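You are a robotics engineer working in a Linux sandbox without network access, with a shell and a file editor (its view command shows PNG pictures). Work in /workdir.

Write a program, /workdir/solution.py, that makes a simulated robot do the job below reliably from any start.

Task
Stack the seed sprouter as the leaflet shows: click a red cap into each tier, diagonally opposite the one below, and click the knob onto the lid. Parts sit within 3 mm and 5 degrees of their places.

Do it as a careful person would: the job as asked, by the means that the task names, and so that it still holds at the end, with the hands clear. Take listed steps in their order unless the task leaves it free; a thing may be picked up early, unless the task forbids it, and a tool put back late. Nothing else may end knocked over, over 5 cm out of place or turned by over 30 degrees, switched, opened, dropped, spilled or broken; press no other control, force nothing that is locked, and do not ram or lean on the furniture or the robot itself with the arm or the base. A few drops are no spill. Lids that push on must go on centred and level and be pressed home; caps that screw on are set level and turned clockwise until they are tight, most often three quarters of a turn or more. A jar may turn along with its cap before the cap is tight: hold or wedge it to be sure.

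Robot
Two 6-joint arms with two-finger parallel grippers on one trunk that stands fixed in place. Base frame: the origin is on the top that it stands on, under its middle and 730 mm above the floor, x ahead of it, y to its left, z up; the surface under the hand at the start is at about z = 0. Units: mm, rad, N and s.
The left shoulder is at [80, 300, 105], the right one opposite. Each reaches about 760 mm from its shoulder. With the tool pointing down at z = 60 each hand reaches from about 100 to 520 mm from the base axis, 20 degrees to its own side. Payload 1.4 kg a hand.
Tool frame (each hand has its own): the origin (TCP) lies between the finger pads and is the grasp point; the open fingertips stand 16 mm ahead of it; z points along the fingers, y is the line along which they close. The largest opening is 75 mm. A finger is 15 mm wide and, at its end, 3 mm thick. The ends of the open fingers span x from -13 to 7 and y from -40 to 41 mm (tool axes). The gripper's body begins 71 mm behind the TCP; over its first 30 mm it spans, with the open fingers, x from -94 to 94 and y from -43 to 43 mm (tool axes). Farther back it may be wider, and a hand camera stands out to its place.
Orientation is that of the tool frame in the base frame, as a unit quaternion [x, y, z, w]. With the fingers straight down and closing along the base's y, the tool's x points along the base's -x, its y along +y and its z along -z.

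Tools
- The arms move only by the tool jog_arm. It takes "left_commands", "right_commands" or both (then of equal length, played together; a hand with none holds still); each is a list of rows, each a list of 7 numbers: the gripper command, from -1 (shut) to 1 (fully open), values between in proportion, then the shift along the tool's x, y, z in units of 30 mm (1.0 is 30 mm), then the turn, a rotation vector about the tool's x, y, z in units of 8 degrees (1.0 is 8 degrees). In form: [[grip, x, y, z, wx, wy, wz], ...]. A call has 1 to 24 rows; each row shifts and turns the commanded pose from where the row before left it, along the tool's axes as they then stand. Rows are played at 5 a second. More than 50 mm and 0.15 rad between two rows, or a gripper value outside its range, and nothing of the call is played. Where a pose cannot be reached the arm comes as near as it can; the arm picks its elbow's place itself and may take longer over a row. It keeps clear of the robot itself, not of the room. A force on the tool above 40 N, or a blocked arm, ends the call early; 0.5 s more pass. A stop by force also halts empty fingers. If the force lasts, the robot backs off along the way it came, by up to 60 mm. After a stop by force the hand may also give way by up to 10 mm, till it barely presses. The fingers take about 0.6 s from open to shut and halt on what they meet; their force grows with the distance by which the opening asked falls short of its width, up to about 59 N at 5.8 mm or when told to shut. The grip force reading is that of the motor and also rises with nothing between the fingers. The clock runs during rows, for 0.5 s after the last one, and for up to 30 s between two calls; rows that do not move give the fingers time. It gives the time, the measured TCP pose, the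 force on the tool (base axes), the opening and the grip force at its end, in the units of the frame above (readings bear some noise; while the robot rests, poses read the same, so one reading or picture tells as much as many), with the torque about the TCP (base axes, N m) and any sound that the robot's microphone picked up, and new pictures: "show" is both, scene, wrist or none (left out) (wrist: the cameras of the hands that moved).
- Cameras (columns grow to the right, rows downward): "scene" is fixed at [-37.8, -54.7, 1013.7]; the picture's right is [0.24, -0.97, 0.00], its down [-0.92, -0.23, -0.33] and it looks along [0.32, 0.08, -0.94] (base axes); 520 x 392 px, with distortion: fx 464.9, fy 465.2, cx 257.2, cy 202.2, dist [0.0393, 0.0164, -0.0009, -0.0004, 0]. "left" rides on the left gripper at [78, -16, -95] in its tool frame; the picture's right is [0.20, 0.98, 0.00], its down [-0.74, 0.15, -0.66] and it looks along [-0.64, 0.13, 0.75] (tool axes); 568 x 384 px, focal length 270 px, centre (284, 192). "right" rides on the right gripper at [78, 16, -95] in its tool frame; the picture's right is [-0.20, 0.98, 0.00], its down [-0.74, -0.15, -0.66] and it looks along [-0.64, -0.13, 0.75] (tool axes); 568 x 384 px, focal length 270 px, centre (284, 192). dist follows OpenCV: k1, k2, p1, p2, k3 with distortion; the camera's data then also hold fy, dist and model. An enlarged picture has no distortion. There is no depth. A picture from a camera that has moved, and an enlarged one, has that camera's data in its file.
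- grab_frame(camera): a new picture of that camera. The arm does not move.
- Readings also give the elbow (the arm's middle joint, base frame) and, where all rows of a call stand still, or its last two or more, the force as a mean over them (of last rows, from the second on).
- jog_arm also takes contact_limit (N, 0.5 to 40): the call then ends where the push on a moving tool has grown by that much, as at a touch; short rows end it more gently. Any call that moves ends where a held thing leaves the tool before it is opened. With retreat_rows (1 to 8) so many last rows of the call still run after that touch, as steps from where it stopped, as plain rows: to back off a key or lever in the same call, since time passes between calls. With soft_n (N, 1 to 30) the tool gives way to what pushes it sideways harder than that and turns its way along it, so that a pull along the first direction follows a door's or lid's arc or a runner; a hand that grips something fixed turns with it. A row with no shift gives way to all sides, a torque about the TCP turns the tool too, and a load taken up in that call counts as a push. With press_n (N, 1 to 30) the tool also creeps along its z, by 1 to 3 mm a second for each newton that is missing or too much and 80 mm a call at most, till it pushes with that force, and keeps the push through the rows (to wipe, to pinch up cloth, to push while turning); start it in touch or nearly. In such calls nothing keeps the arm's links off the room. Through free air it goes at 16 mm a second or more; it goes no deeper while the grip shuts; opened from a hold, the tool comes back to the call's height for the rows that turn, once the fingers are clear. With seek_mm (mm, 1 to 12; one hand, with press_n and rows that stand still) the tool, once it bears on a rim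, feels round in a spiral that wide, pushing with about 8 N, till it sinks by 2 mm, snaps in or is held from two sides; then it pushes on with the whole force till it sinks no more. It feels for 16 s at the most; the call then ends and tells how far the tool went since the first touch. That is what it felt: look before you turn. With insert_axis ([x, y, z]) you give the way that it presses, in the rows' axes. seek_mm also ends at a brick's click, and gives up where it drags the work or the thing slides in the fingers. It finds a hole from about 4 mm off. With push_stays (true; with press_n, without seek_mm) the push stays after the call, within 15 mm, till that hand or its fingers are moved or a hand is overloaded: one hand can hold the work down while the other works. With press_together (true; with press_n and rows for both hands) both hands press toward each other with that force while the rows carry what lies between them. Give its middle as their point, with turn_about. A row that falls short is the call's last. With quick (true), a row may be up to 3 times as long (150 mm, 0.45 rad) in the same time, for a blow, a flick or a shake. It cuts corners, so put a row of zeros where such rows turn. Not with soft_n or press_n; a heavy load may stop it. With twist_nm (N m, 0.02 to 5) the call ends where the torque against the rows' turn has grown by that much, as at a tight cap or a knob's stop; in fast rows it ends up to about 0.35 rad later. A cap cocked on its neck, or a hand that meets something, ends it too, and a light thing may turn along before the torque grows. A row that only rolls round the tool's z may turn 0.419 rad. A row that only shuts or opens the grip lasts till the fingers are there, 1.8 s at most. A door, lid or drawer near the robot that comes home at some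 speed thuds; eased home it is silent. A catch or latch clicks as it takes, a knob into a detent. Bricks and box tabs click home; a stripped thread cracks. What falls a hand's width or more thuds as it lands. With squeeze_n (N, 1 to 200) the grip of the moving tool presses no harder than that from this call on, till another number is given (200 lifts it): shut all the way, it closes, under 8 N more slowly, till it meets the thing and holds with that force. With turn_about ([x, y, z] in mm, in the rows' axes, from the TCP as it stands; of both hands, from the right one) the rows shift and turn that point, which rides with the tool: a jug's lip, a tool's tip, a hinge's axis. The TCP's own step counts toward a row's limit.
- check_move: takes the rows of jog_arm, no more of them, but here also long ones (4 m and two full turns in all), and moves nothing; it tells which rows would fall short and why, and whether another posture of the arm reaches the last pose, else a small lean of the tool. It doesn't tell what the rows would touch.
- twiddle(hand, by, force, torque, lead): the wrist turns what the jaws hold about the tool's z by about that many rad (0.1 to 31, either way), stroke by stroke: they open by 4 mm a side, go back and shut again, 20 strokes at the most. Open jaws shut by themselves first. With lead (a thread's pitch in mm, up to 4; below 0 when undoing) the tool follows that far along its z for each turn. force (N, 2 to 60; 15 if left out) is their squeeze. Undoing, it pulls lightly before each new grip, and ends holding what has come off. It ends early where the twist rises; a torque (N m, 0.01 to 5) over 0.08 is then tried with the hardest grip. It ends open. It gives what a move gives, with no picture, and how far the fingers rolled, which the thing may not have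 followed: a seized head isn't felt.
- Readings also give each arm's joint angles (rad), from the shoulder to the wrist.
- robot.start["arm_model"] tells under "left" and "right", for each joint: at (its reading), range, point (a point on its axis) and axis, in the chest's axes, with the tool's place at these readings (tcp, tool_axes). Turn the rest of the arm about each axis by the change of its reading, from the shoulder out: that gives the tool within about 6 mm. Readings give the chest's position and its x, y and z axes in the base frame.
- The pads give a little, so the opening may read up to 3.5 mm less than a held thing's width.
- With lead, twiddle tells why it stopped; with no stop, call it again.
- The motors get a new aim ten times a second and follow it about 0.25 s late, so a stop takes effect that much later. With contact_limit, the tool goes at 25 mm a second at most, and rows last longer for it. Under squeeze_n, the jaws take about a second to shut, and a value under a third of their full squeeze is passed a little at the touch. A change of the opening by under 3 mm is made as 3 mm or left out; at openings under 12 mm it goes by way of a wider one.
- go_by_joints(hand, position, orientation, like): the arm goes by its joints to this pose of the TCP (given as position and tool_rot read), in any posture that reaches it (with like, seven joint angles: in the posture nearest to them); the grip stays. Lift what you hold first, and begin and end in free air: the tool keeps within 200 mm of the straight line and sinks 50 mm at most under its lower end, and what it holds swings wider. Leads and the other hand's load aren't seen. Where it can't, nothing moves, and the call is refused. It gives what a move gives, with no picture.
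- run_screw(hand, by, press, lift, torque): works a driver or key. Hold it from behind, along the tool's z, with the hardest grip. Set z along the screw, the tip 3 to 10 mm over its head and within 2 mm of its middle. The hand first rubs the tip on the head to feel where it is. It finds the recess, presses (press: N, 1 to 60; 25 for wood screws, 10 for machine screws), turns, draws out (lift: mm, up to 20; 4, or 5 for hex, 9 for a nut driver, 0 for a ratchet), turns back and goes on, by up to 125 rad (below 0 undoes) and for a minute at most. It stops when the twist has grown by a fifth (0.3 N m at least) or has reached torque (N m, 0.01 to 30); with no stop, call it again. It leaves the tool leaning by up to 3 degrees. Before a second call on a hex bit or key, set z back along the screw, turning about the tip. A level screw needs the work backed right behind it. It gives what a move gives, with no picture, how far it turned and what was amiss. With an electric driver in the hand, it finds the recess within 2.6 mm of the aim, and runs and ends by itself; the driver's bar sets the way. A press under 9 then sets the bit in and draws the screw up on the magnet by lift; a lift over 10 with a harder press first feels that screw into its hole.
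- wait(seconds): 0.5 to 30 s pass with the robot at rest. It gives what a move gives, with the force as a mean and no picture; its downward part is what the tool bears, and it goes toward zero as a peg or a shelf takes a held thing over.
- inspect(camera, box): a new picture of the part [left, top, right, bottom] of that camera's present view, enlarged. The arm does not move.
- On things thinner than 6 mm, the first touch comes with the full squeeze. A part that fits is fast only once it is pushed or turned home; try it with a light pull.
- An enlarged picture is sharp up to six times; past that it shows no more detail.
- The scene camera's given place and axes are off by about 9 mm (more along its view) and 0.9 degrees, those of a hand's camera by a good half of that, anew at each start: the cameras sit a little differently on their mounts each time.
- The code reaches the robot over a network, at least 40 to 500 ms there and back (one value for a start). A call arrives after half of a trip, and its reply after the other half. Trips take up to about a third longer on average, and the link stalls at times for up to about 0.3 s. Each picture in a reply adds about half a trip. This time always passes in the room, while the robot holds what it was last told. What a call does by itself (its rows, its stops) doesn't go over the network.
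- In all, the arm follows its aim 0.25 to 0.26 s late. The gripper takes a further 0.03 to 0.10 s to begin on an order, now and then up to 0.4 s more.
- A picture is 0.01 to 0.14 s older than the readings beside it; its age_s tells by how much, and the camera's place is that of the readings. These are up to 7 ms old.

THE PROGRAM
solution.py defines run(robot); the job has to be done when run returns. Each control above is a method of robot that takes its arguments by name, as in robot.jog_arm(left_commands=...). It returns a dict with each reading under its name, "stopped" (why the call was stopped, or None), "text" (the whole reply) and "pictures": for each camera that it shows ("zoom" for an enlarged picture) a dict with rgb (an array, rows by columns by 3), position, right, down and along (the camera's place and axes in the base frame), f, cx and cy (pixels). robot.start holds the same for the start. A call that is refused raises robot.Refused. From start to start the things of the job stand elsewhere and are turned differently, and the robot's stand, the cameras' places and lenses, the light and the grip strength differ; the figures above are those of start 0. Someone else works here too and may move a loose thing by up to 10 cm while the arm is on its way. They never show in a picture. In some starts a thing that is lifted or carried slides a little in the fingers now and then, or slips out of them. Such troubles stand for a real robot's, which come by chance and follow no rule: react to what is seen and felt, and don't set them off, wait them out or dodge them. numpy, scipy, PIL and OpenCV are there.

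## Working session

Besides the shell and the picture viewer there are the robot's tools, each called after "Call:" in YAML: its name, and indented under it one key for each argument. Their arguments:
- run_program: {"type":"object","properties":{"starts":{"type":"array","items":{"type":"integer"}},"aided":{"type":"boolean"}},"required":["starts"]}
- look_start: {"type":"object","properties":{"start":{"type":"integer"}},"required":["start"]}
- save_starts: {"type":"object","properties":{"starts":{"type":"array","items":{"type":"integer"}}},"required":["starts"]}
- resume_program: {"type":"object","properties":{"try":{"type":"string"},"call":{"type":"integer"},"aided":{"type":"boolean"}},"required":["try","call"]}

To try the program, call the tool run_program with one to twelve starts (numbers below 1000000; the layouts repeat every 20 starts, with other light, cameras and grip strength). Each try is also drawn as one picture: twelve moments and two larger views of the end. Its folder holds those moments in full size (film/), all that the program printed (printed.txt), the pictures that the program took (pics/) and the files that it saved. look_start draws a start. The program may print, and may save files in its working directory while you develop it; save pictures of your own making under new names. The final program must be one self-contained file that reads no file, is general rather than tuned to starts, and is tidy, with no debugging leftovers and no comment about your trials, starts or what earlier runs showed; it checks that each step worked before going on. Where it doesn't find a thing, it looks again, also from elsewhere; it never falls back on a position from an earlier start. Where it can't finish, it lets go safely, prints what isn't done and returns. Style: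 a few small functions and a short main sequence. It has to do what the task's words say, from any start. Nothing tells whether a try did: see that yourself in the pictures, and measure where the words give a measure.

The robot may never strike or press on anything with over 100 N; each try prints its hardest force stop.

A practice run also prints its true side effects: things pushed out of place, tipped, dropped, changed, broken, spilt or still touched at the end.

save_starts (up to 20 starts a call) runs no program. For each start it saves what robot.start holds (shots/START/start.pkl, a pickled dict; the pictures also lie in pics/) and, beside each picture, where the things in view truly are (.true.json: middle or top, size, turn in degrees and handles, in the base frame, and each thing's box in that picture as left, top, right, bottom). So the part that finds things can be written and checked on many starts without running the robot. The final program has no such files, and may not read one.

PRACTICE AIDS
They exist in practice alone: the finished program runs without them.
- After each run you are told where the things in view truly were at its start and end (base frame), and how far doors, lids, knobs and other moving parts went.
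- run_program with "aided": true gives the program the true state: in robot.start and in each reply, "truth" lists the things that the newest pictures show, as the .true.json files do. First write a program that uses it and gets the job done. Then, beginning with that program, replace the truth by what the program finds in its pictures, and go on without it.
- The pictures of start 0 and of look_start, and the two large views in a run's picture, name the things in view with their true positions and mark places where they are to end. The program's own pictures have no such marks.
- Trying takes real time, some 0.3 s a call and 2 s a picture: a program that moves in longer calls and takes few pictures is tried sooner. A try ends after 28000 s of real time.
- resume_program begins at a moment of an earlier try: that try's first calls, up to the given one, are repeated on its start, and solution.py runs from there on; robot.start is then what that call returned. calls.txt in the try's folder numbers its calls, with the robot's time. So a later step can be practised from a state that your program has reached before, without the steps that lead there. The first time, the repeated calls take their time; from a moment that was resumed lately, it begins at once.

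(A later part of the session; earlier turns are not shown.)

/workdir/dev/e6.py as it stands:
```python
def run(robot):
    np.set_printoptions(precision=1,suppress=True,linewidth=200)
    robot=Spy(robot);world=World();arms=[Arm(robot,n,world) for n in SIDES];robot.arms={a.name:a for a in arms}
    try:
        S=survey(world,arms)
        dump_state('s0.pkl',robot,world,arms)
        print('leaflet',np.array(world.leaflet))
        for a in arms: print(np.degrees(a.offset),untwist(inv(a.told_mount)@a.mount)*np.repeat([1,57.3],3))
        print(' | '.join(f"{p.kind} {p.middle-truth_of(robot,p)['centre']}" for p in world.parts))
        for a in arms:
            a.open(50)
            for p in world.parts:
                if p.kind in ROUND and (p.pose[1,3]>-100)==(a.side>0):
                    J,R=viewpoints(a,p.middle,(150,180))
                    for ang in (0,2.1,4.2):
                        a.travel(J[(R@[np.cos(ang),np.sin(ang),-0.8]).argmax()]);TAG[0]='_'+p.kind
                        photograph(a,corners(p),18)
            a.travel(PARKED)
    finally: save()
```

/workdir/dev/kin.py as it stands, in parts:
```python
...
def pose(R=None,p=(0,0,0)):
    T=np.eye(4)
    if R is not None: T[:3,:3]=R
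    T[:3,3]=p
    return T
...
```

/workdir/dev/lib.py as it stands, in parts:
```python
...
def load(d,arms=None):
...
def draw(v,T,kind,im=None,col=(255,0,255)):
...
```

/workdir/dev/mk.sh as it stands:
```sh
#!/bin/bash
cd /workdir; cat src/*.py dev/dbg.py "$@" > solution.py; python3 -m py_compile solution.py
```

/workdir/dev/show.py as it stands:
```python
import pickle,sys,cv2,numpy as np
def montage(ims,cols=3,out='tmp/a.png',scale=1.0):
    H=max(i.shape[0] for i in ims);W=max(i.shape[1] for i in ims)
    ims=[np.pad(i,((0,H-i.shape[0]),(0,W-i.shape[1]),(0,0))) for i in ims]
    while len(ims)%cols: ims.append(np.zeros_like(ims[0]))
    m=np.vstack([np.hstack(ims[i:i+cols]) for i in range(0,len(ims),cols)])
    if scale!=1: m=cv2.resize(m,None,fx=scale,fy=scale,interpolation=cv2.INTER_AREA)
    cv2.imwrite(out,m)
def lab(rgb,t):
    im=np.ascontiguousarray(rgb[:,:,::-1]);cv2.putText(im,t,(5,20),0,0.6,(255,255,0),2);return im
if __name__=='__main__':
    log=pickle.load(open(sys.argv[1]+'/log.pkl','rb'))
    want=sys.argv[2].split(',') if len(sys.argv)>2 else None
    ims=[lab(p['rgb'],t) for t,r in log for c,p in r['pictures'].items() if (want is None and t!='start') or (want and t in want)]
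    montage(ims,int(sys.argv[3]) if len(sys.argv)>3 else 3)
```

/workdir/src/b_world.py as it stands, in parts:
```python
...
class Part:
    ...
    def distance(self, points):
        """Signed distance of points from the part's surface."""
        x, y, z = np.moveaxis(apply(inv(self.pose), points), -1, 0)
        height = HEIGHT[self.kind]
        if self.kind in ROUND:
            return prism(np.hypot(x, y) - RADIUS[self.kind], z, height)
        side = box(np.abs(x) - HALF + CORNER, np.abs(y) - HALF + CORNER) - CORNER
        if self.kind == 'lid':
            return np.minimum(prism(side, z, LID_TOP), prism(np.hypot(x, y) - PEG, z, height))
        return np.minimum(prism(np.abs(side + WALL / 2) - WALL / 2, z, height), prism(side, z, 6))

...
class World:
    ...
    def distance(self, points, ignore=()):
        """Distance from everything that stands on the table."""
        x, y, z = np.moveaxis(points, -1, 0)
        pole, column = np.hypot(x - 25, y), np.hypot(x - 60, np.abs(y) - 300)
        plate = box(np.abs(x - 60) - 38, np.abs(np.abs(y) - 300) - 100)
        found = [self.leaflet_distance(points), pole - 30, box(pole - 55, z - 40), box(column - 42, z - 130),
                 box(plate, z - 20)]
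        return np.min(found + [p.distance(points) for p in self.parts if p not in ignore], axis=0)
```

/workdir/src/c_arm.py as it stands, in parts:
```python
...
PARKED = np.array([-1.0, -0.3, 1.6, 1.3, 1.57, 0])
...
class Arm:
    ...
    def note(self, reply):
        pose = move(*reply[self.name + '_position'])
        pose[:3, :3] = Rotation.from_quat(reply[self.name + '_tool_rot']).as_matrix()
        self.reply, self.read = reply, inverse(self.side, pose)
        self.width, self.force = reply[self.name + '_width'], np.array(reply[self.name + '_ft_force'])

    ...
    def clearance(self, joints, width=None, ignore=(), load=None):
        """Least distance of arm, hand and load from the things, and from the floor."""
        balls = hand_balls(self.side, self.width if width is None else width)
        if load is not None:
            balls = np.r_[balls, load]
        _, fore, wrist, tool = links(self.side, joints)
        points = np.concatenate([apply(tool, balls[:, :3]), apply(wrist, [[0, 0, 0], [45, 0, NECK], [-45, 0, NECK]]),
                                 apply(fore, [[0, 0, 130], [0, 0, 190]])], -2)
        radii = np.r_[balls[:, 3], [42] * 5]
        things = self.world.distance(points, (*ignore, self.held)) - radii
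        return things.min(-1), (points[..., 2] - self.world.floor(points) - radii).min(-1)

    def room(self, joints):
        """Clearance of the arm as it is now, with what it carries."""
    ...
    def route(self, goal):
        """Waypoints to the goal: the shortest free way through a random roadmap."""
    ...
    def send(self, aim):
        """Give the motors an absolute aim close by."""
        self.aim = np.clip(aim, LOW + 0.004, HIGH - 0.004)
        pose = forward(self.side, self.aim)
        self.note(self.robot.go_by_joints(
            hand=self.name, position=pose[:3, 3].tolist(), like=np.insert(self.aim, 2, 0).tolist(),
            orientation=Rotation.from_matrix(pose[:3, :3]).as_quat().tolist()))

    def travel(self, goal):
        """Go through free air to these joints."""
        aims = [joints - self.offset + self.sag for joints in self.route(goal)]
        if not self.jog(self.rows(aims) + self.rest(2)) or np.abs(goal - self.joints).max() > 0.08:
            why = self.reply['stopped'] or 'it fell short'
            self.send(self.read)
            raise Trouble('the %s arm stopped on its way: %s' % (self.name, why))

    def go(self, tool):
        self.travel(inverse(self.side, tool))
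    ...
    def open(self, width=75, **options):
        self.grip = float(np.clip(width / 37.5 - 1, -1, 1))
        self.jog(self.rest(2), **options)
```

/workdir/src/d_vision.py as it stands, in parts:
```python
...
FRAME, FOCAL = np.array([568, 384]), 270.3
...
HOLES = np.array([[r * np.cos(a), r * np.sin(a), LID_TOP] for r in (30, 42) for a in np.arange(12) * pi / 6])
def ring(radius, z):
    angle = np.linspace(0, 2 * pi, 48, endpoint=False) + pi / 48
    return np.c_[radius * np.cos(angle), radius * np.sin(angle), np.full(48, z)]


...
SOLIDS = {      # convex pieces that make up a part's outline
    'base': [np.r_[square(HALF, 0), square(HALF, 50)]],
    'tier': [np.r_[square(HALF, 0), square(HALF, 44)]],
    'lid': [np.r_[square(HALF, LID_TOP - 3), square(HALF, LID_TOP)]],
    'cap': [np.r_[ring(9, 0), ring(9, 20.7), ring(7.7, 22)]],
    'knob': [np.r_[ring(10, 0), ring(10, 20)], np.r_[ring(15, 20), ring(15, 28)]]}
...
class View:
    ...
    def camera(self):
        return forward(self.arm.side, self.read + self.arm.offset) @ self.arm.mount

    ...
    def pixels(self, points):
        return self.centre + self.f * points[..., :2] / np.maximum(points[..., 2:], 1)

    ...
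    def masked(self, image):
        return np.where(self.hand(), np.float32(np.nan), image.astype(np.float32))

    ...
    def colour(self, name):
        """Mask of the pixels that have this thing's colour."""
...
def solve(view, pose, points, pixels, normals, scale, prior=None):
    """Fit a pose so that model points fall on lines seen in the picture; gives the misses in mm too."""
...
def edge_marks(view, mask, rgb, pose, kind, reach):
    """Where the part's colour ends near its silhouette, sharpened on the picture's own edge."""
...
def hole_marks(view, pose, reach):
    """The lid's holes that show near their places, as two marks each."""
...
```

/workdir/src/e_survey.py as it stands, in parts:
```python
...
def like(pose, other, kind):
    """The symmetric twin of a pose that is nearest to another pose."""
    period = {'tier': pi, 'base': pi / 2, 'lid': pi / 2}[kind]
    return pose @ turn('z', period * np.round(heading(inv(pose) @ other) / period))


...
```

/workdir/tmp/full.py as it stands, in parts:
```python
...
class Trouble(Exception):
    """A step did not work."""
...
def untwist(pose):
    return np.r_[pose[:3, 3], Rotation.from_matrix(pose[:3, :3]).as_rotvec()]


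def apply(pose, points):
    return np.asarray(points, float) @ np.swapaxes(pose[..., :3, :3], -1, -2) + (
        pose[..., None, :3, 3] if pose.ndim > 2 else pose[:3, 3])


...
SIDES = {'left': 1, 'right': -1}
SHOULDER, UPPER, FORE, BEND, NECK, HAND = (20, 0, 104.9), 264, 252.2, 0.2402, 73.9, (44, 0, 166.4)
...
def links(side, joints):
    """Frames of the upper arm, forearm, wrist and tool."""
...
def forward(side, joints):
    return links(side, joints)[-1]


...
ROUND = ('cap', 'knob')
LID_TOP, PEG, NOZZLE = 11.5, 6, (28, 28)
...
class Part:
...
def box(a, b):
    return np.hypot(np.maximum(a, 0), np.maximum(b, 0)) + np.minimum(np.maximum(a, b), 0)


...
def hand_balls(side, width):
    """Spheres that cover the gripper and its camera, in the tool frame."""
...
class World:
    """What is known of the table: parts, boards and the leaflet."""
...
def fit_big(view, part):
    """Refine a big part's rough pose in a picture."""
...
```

```bash
cd /workdir; cat > tmp/t.py <<'E'
exec(open('/workdir/dev/lib.py').read())
import re
out=pickle.load(open('runs/013_start56/chk.pkl','rb'));w=World()
from collections import Counter
print(Counter(re.search(r'\(row \d+: ([^;]*)',t).group(1) if 'short' in t else 'ok' for _,_,t in out))
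def parts(side,q):
    b=hand_balls(side,75);up,fore,wrist,tool=links(side,q)
    P=np.concatenate([apply(tool,b[:,:3]),apply(wrist,[[0,0,0],[45,0,NECK],[-45,0,NECK]])],-2);r=np.r_[b[:,3],[42]*3]
    x,y,z=np.moveaxis(P,-1,0)
    L=apply(inv(up),P[:,:-3]);F=apply(inv(fore),P[:,:-3])
    cap=lambda L,n:np.sqrt(L[...,0]**2+L[...,1]**2+(L[...,2]-np.clip(L[...,2],0,n))**2)
    return np.stack([(np.hypot(x-25,y)-r).min(-1),(box(np.hypot(x-60,np.abs(y)-300)-42,z-130)-r).min(-1),(cap(L,264)-r[:-3]).min(-1),(cap(F,200)-r[:-3]).min(-1),(box(box(np.abs(x-60)-38,np.abs(np.abs(y)-300)-100),z-20)-r).min(-1),(box(np.hypot(x-25,y)-55,z-40)-r).min(-1)],-1)
ok=[];bad=[]
for n,Q,t in out:
    D=parts(SIDES[n],Q)
    if 'short' in t:
        k=int(re.search(r'row (\d+)',t).group(1));bad.append(np.r_[D[k],D[k-1]]);ok+=list(D[:k-1])
    else: ok+=list(D)
ok=np.array(ok);bad=np.array(bad)
print('pole col upper fore plate polefoot; ok min',np.percentile(ok,[0,0.1,0.5],axis=0))
th=np.array([30,0,40,40,0,0]);ex=bad[:,:6]-th;j=ex.argmin(1)
for c in range(6): print(c,np.sort(bad[j==c,c]).round(0))
E
python3 tmp/t.py
```

```text
Counter({'ok': 135, "the arm would meet the robot's body": 125})
pole col upper fore plate polefoot; ok min [[-41.69 -21.15  25.09  48.19   9.2   -4.57]
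 [-10.76   2.53  29.45  48.56  24.83  10.05]
 [  7.25  13.55  36.55  50.1   36.41  27.5 ]]
0 [-24. -15. -12.  -4.  -4.  -1.  -0.   3.  13.  15.  16.  23.]
1 [-24. -14.  -5.]
2 [14. 15. 17. 17. 18. 20. 21. 22. 23. 24. 24. 25. 25. 25. 25. 26. 26. 27. 27. 27. 27. 28. 28. 29. 29. 29. 29. 30. 30. 30. 30. 31. 31. 32. 33. 33. 33. 34. 34. 34. 35. 35. 35. 35. 36. 36. 37. 37. 38.
 39. 39. 39. 40. 40. 40. 40. 40. 41. 41. 42. 42. 42. 42. 42. 43. 43. 43. 43. 43. 43. 44. 44. 44. 44. 44. 44. 44. 44. 44. 44. 44. 45. 45. 45. 46. 46. 46. 46. 47. 48. 50. 50. 50. 51. 51. 51. 52. 52.
 52. 55. 55. 56.]
3 [58.]
4 [-0.  6. 12. 13. 15. 22. 27.]
5 []
```

```bash
cd /workdir; sed -i 's/np.hypot(x-25,y)/np.hypot(x,y)/g' tmp/t.py; python3 tmp/t.py | cut -c1-200 | grep -v "^2\|^ 39\|^ 52"; python3 - <<'E'
s=open('/workdir/src/b_world.py').read()
s=s.replace("np.hypot(x - 25, y)","np.hypot(x, y)").replace("pole - 30, box(pole - 55, z - 40)","pole - 38, box(pole - 55, z - 70)").replace("box(np.abs(x - 60) - 38, np.abs(np.abs(y) - 300) - 100)","box(np.abs(x - 60) - 36, np.abs(np.abs(y) - 300) - 100)")
open('/workdir/src/b_world.py','w').write(s)
s=open('/workdir/src/c_arm.py').read()
s=s.replace("        _, fore, wrist, tool = links(self.side, joints)","        upper, fore, wrist, tool = links(self.side, joints)")
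s=s.replace("""        things = self.world.distance(points, (*ignore, self.held)) - radii
        return things.min(-1), (""","""        things = self.world.distance(points, (*ignore, self.held)) - radii
        x, y, z = np.moveaxis(apply(inv(upper), points[..., :-5, :]), -1, 0)
        own = box(np.hypot(x, y), np.abs(z - UPPER / 2) - UPPER / 2) - 50 - radii[:-5]
        return np.minimum(things.min(-1), own.min(-1)), (""")
s=s.replace("""        pose = forward(self.side, self.aim)
        self.note(self.robot.go_by_joints(
            hand=self.name, position=pose[:3, 3].tolist(), like=np.insert(self.aim, 2, 0).tolist(),
            orientation=Rotation.from_matrix(pose[:3, :3]).as_quat().tolist()))
""","""        pose = forward(self.side, self.aim)
        self.note(self.robot.go_by_joints(
            hand=self.name, position=pose[:3, 3].tolist(), like=np.insert(self.aim, 2, 0).tolist(),
            orientation=Rotation.from_matrix(pose[:3, :3]).as_quat().tolist()))

    def regain(self, toward=PARKED):
        \"\"\"After a stop the robot's aim is not known: set it where the arm is, or a little way back.\"\"\"
        for share in (0, 0.04, 0.1, 0.2):
            try:
                return self.send(self.read + self.sag + share * (toward - self.read))
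            except self.robot.Refused:
                continue
        raise Trouble('the %s arm is stuck' % self.name)
""")
s=s.replace("""        aims = [joints - self.offset + self.sag for joints in self.route(goal)]
""","""        start, aims = self.read, [joints - self.offset + self.sag for joints in self.route(goal)]
""").replace("            self.send(self.read)\n","            self.regain(start)\n")
open('/workdir/src/c_arm.py','w').write(s)
E
dev/mk.sh dev/e6.py
```

```text
Counter({'ok': 135, "the arm would meet the robot's body": 125})
pole col upper fore plate polefoot; ok min [[-17.24 -21.15  25.09  48.19   9.2    8.13]
 [  2.66   2.53  29.45  48.56  24.83  20.1 ]
 [ 21.93  13.55  36.55  50.1   36.41  37.37]]
0 [-21.   1.   1.   2.   4.   4.  13.  19.  21.  29.]
1 [-24. -14.  -5.]
3 [58.]
4 [-0.  6. 12. 13. 15. 22. 27.]
5 [-1.  8.]
```

Call:
run_program:
  starts: [54,56,45]
  aided: true

```text
start 54: the program ran to its end; ended at 501 s after 179 calls; force stops 0; side effects: none; picture: runs/014_start54/film.png
truly, at the start (base frame, mm): sprouter base middle [243.0, -27.0, 25.0], turned -127.0 degrees; sprouting tier middle [259.0, 226.0, 32.0], turned -117.0 degrees; sprouting tier middle [462.0, 314.0, 32.0], turned 1.0 degrees; sprouting tier middle [268.0, -252.0, 32.0], turned -90.0 degrees; sprouter lid middle [460.0, -339.0, 22.0], turned -165.0 degrees; siphon cap middle [359.0, 403.0, 19.0], turned -120.0 degrees; sprouter knob middle [448.0, -127.0, 14.0], turned 141.0 degrees; sprouter tray board middle [345.0, 300.0, 5.0], turned -90.0 degrees; sprouter lid board middle [345.0, -300.0, 5.0], turned -90.0 degrees; leaflet middle [610.0, 0.0, 133.0], turned -90.0 degrees; planter deck middle [250.0, -183.0, -211.0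], turned 0.0 degrees; press spring middle [494.0, 489.0, -210.0], turned -90.0 degrees; herb pot board middle [250.0, -399.0, -230.0], turned -90.0 degrees; press bar board middle [562.0, 399.0, -226.0], turned -90.0 degrees; planter deck board middle [250.0, -133.0, -215.0], turned -90.0 degrees; whey pan middle [617.0, 444.0, -216.0], turned 0.0 degrees
truly, at the end (base frame, mm): sprouter base middle [243.0, -27.0, 25.0], turned -127.0 degrees; sprouting tier middle [259.0, 226.0, 32.0], turned -117.0 degrees; sprouting tier middle [462.0, 314.0, 32.0], turned 1.0 degrees; sprouting tier middle [268.0, -252.0, 32.0], turned -90.0 degrees; sprouter lid middle [460.0, -339.0, 22.0], turned -165.0 degrees; siphon cap middle [359.0, 403.0, 19.0], turned -120.0 degrees; sprouter knob middle [448.0, -127.0, 14.0], turned 141.0 degrees; sprouter lid board middle [345.0, -300.0, 5.0], turned -90.0 degrees; sprouter tray board middle [345.0, 300.0, 5.0], turned -90.0 degrees
truly, parts that move: larder carton left bottom flap turns from 90 (shut) to 0 (open) degrees: 0 at the start, 0 to 0 on the way, 0 at the end; larder carton front bottom flap turns from 90 (shut) to 0 (open) degrees: 0 at the start, 0 to 0 on the way, 0 at the end; larder carton left wall turns from 90 (shut) to 0 (open) degrees: 2 at the start, 2 to 2 on the way, 2 at the end; larder carton left top flap turns from 90 (shut) to 0 (open) degrees: 0 at the start, 0 to 0 on the way, 0 at the end
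state s0.pkl at call 140
leaflet [ 513. -219.  141.]
[ 0.5 -0.1 -0.4 -0.1  0.  -0.3] [ 5.3 -0.8  0.2 -0.3  0.2 -0.4]
[-1.  -0.1 -0.2  1.8 -0.8 -1.5] [-1.8 -2.8 -3.3  0.2  0.5  0.2]
tier [-4.4 -3.4  0. ] | tier [ 0.6 -1.1  0. ] | base [-2.3 -3.1  3.3] | tier [ 2.3 -2.3 -0.1] | lid [-5.2 -7.9 -0.4] | cap [-199.2 -778.6   -3. ] | cap [-186.7  -37.3   -3. ] | cap [ 5.5 -0.1 -3. ] | knob [-3.8 -7.   5. ]

start 56: the program ran to its end; ended at 496 s after 180 calls; force stops 0; side effects: none; picture: runs/014_start56/film.png
truly, at the start (base frame, mm): sprouter base middle [255.0, 2.0, 25.0], turned 178.0 degrees; sprouting tier middle [238.0, 311.0, 32.0], turned 79.0 degrees; sprouting tier middle [459.0, 347.0, 32.0], turned 115.0 degrees; sprouting tier middle [263.0, -255.0, 32.0], turned -87.0 degrees; sprouter lid middle [457.0, -343.0, 22.0], turned -47.0 degrees; siphon cap middle [245.0, 441.0, 9.0], turned 106.0 degrees; siphon cap middle [351.0, 433.0, 9.0], turned -2.0 degrees; siphon cap middle [186.0, -406.0, 13.0], turned -176.0 degrees; sprouter knob middle [282.0, -516.0, 14.0], turned 166.0 degrees; sprouter tray board middle [339.0, 301.0, 5.0], turned -89.0 degrees; sprouter lid board middle [342.0, -299.0, 5.0], turned -87.0 degrees; leaflet middle [610.0, 0.0, 133.0], turned -90.0 degrees
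truly, at the end (base frame, mm): sprouter base middle [255.0, 2.0, 25.0], turned 178.0 degrees; sprouting tier middle [238.0, 311.0, 32.0], turned 79.0 degrees; sprouting tier middle [459.0, 347.0, 32.0], turned 115.0 degrees; sprouting tier middle [263.0, -255.0, 32.0], turned -87.0 degrees; sprouter lid middle [457.0, -343.0, 22.0], turned -47.0 degrees; siphon cap middle [245.0, 441.0, 9.0], turned 106.0 degrees; siphon cap middle [351.0, 433.0, 9.0], turned -2.0 degrees; sprouter knob middle [282.0, -516.0, 14.0], turned 166.0 degrees; sprouter tray board middle [339.0, 301.0, 5.0], turned -89.0 degrees; sprouter lid board middle [342.0, -299.0, 5.0], turned -87.0 degrees
state s0.pkl at call 141
leaflet [ 516. -213.  219.]
[ 0.4  0.  -0.5  0.6  2.2 -1.5] [-0.   1.6 -2.6  0.3  0.3  0. ]
[ 0.7  0.1 -0.8  0.2  2.   4.6] [ 0.  -0.9  6.4 -0.3  0.  -0.4]
tier [ 2.1  1.  -0. ] | tier [ 0.5  5.1 -0. ] | tier [ 0.   3.7 -0. ] | lid [ 1.8  0.  -0.5] | base [2.  2.5 1.9] | cap [ 2.1 -1.2  3. ] | cap [0.6 4.8 7. ] | cap [0.3 4.3 7. ] | knob [ 2.  -1.4  5. ]

start 45: the program ran to its end; ended at 482 s after 180 calls; force stops 0; side effects: none; picture: runs/014_start45/film.png
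truly, at the start (base frame, mm): sprouter base middle [276.0, -36.0, 25.0], turned 15.0 degrees; sprouting tier middle [268.0, 252.0, 32.0], turned -90.0 degrees; sprouting tier middle [446.0, 291.0, 32.0], turned 176.0 degrees; sprouting tier middle [268.0, -252.0, 32.0], turned -90.0 degrees; sprouter lid middle [472.0, -330.0, 22.0], turned 32.0 degrees; siphon cap middle [162.0, 389.0, 9.0], turned 72.0 degrees; siphon cap middle [379.0, 402.0, 19.0], turned -71.0 degrees; siphon cap middle [155.0, -349.0, 9.0], turned 78.0 degrees; sprouter knob middle [341.0, -392.0, 24.0], turned -124.0 degrees; sprouter tray board middle [345.0, 300.0, 5.0], turned -90.0 degrees; sprouter lid board middle [345.0, -300.0, 5.0], turned -90.0 degrees; leaflet middle [612.0, -14.0, 133.0], turned -90.0 degrees
truly, at the end (base frame, mm): sprouter base middle [225.0, 39.0, 25.0], turned 18.0 degrees; sprouting tier middle [268.0, 252.0, 32.0], turned -90.0 degrees; sprouting tier middle [446.0, 291.0, 32.0], turned 176.0 degrees; sprouting tier middle [268.0, -252.0, 32.0], turned -90.0 degrees; sprouter lid middle [472.0, -330.0, 22.0], turned 32.0 degrees; siphon cap middle [162.0, 389.0, 9.0], turned 72.0 degrees; siphon cap middle [379.0, 402.0, 19.0], turned -71.0 degrees; siphon cap middle [155.0, -349.0, 9.0], turned 78.0 degrees; sprouter knob middle [341.0, -392.0, 24.0], turned -124.0 degrees; sprouter lid board middle [345.0, -300.0, 5.0], turned -90.0 degrees; sprouter tray board middle [345.0, 300.0, 5.0], turned -90.0 degrees
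state s0.pkl at call 142
leaflet [ 513. -228.  198.]
[ 1.  -0.3 -0.   0.2  1.7 -2.6] [ 1.   3.  -7.4  0.2 -0.  -0.5]
[-0.7  0.  -0.3  1.5 -0.9 -3. ] [ 7.3  0.2 -6.6  0.2 -0.2 -0.1]
tier [-5.  -1.8  0. ] | tier [-1.6  1.4  0. ] | base [ 47.3 -75.4   0. ] | tier [-0.2 -0.3  0. ] | lid [-4.4 -4.8 -0.5] | cap [-2.  -4.3  7. ] | cap [2.4 4.6 7. ] | cap [ 1.6  1.9 -3. ] | knob [-265.3 1006.9   -5. ]
```

```bash
cd /workdir; cat > tmp/t.py <<'E'
exec(open('/workdir/dev/lib.py').read())
ims=[]
for d in ('runs/014_start56','runs/014_start54'):
    L,arms,V=load(d);S=pickle.load(open(d+'/s0.pkl','rb'))
    for v in V:
        if not v.tag.startswith('study'): continue
        a=[x for x in S['arms'] if x['name']==v.arm.name][0];v.arm.offset=a['offset'];v.arm.mount=a['mount']
        P=[Part(p['kind'],p['pose']) for p in S['parts'] if p['kind'] not in ROUND]
        p=min(P,key=lambda p:norm(v.pixels(apply(inv(v.camera),p.middle))-FRAME/2))
        T,sh=fit_big(v,p);E=inv(p.pose)@v.camera@like(T,inv(v.camera)@p.pose,p.kind)
        print(v.arm.name[0],p.kind,round(sh,2),(untwist(E)*np.repeat([1,57.3],3)).round(1),end=' | ' if len(ims)%2 else '\n')
        if p.kind!='tier': ims.append(draw(v,T,p.kind))
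montage(ims[:12],3,scale=0.9)
E
OMP_NUM_THREADS=1 python3 tmp/t.py | tr '|' '\n' | sed 's/  */ /g' | paste - - 
```

```text
l tier 1.0 [-0.1 0.4 0.4 0.5 -0.1 -0.1]	l tier 0.97 [-0.9 0.2 1. 0.2 0.4 0.3]
l tier 0.91 [ 0.8 0.4 -0.4 0.1 -0.3 0.1]	l tier 1.0 [-1.2 -0.1 -0.3 0.3 0.1 -0.2]
l base 0.52 [0.1 3.8 0.2 0.5 0.1 0. ]	l base 0.7 [-0.8 -0.5 -0.1 0.9 0.4 0.1] 
 l base 0.48 [-2.7 -1.1 -0.2 -0.2 0.6 0.2]	l base 0.61 [-0.1 1. 0.6 0. 1.2 0. ] 
 l tier 0.97 [ 0.5 0.2 0.2 -0.2 0.3 0.2]	l tier 0.96 [-0.1 0.2 -0. -0.2 -0.4 -0.1]
l tier 0.98 [-0.7 0.2 -0.2 0. 0.2 0. ]	l tier 0.97 [-0.8 -0.3 0.3 0.2 -0.1 -0.2]
r tier 0.94 [-0.3 0. 0.2 -0.5 -0. 0.3]	r tier 0.95 [-0.6 0.1 -0.1 -0.7 0.1 -0.2]
r tier 0.98 [ 0.5 -1.3 0.1 -0.4 -0.1 0.2]	r tier 0.97 [-1.5 -0.3 0.1 -0.3 0.2 -0.2]
r base 0.64 [ 0.7 1.4 1.4 0.8 -0.4 0.1]	r base 0.53 [ 1.1 -2.4 0.8 -1.3 -0.5 -0.4] 
 r base 0.53 [ 4.1 -1.5 1.1 0.4 -0.9 0. ]	r base 0.78 [ 0.3 -0.8 1.3 1.4 -0.4 -0.1] 
 r lid 0.64 [-0.2 1.1 0.2 0. 0.9 -0. ]	r lid 0.55 [ 3.3 -0.4 -0.1 0.1 0.5 0.2] 
 r lid 0.79 [ 1.1 -0.8 -0.4 -0.2 0.1 -0.1]	r lid 0.76 [ 0.1 0.5 -0.4 -0.1 -0.1 0.2] 
 l tier 0.98 [ 0.7 0.9 0.2 -0.5 -0.1 -0.1]	l tier 0.98 [ 1.5 0.5 0.1 -0.1 -0.5 0.4]
l tier 0.99 [ 2.6 0.1 -0. -0.1 -0.4 -0.2]	l tier 0.97 [ 0.5 -0.7 0.4 -0.2 -0. -0.1]
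l base 0.61 [-0.7 -0.4 1. -0. 0.9 -0.1]	l base 0.65 [-0.1 -0.4 1.5 0.3 1.1 0.4] 
 l base 0.48 [-2. -2.5 1.3 -0.1 0.7 -1.1]	l base 0.78 [-1.1 -2. 1.6 0.2 1.6 -0. ] 
 l tier 0.89 [ 1.2 0.4 -0.8 0.2 -0.2 0.3]	l tier 0.97 [ 0.3 -1.9 -0.4 0.5 0.1 0.1]
l tier 0.96 [-0.1 -1.1 -0. 0.1 0.2 -0.2]	l tier 0.95 [-1. -1.1 0.2 0.1 0.4 -0.2]
r tier 0.97 [ 0.2 -0.9 0.5 -0.4 -0.5 0.3]	r tier 0.99 [-1.2 -1.1 -0. -0.5 0.3 -0.1]
r tier 0.99 [-0.8 0.4 -0.1 -0. -0.1 0.1]	r tier 0.97 [-1.7 -2.9 0.2 -0.4 0.3 -0.1]
r base 0.62 [-0.2 0.1 -0.5 0.2 -0.2 0.2]	r base 0.69 [-0.1 1.5 0.3 1.2 0. -0.4] 
 r base 0.53 [ 5.2 0.8 -1. 1. -0.1 0.8]	r base 0.85 [ 3.3 1.2 0.1 -0. -1.2 0. ] 
 r lid 0.48 [ -3.6 -0.6 18.9 0.4 -19.9 0.1]	r lid 0.68 [ 0.2 -0.3 0.4 -0.6 0.2 -0.1] 
 r lid 0.89 [-0. 1.3 0.2 -0.1 -0. 0.2]	r lid 0.59 [0. 2.7 0.3 0.3 0.7 0.5] 
 	
```

View /workdir/tmp/a.png

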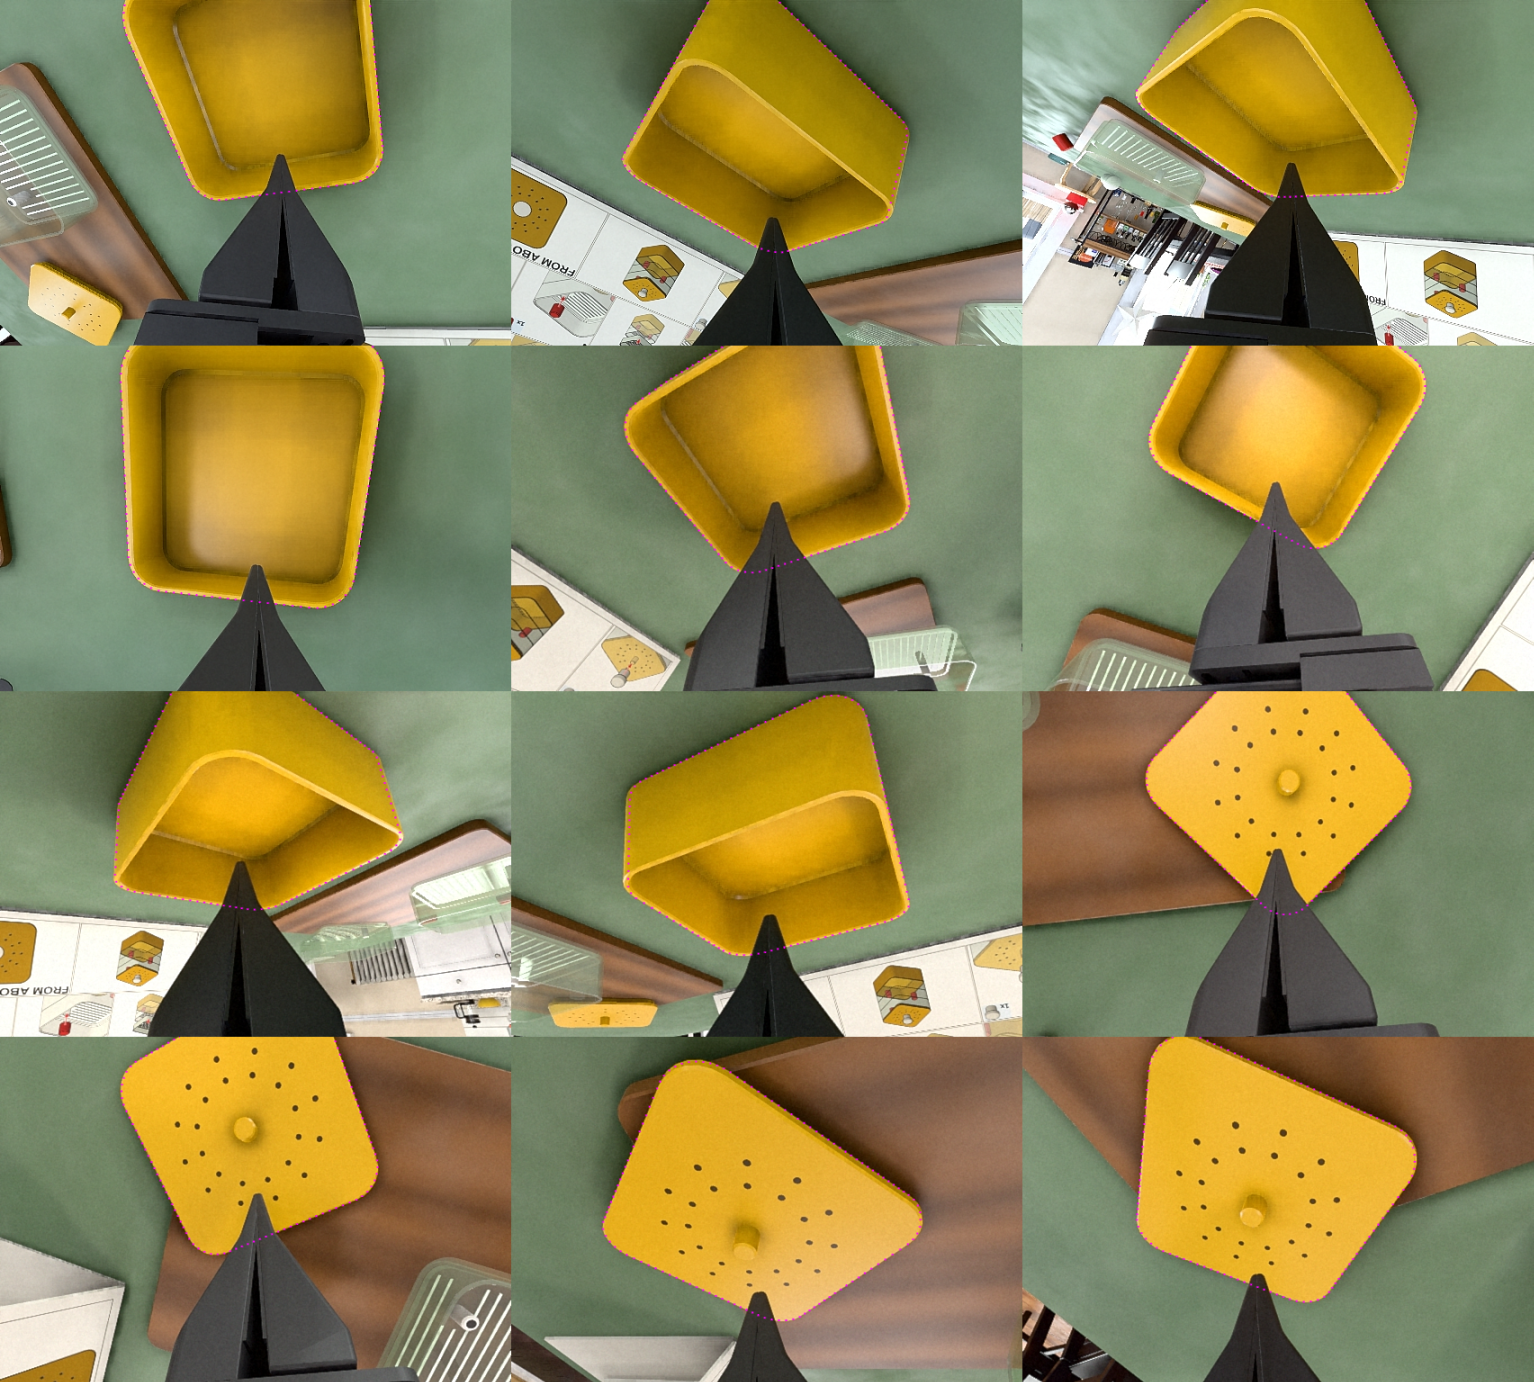

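```bash
cd /workdir; cat > tmp/t.py <<'E'
exec(open('/workdir/dev/lib.py').read())
from scipy.optimize import minimize
D={'base':[],'lid':[]};ims=[]
for d in ('runs/014_start56','runs/014_start54','runs/014_start45'):
    L,arms,V=load(d);S=pickle.load(open(d+'/s0.pkl','rb'))
    for v in V:
        if v.tag.endswith(('cap','knob')) and (v.tag.endswith('knob') or d[-2:]=='56'): ims.append(lab(v.raw,v.tag))
        if not v.tag.startswith('study'): continue
        a=[x for x in S['arms'] if x['name']==v.arm.name][0];v.arm.offset=a['offset'];v.arm.mount=a['mount']
        P=[Part(p['kind'],p['pose']) for p in S['parts'] if p['kind'] not in ROUND]
        p=min(P,key=lambda p:norm(v.pixels(apply(inv(v.camera),p.middle))-FRAME/2))
        if p.kind=='tier': continue
        T,sh=fit_big(v,p)
        if sh>0.5: D[p.kind].append((v,T,v.masked(v.colour(p.kind)),v.rgb))
montage(ims,6,scale=0.45)
def sq(half,z,c):
    p=ring(c,z);p[:,:2]+=np.sign(p[:,:2])*(half-c);return p
def cost(kind,x):
    global HOLES
    if kind=='base': SOLIDS['base']=[np.r_[sq(x[1],0,x[0]-62+x[1]),sq(62,50,x[0])]]
    else:
        SOLIDS['lid']=[np.r_[sq(62,LID_TOP-x[1],x[0]),sq(62,LID_TOP,x[0])]];HOLES=np.array([[r*np.cos(a),r*np.sin(a),LID_TOP] for r in x[2:4] for a in np.arange(12)*pi/6])
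    R=[]
    for v,T,m,rgb in D[kind]:
        for i in range(2):
            *mk,c=edge_marks(v,m,rgb,T,kind,3)
            if kind=='lid': mk=[np.r_[a,b] for a,b in zip(mk,hole_marks(v,T,4))]
            T,r=solve(v,T,*mk,0.5)
        R+=list(r)
    return np.sqrt(np.mean(np.minimum(np.abs(R),0.6)**2))
for k,x in (('base',[20,62.]),('lid',[20,3,30,42.])):
    x=np.array(x,float);print(k,len(D[k]),cost(k,x))
    for st in (2,1,1,0.5,0.5,0.2):
        for i in range(len(x)):
            c=[cost(k,x+s*st*np.eye(len(x))[i]) for s in (-1,0,1)];x[i]+=st*(np.argmin(c)-1)
    print(x,cost(k,x))
E
OMP_NUM_THREADS=1 python3 tmp/t.py
```

```text
base 14 0.2215112194783289
[18. 62.] 0.15697972208925484
lid 11 0.26988051183291917
[18.3  5.  30.2 42.2] 0.171880174006765
```

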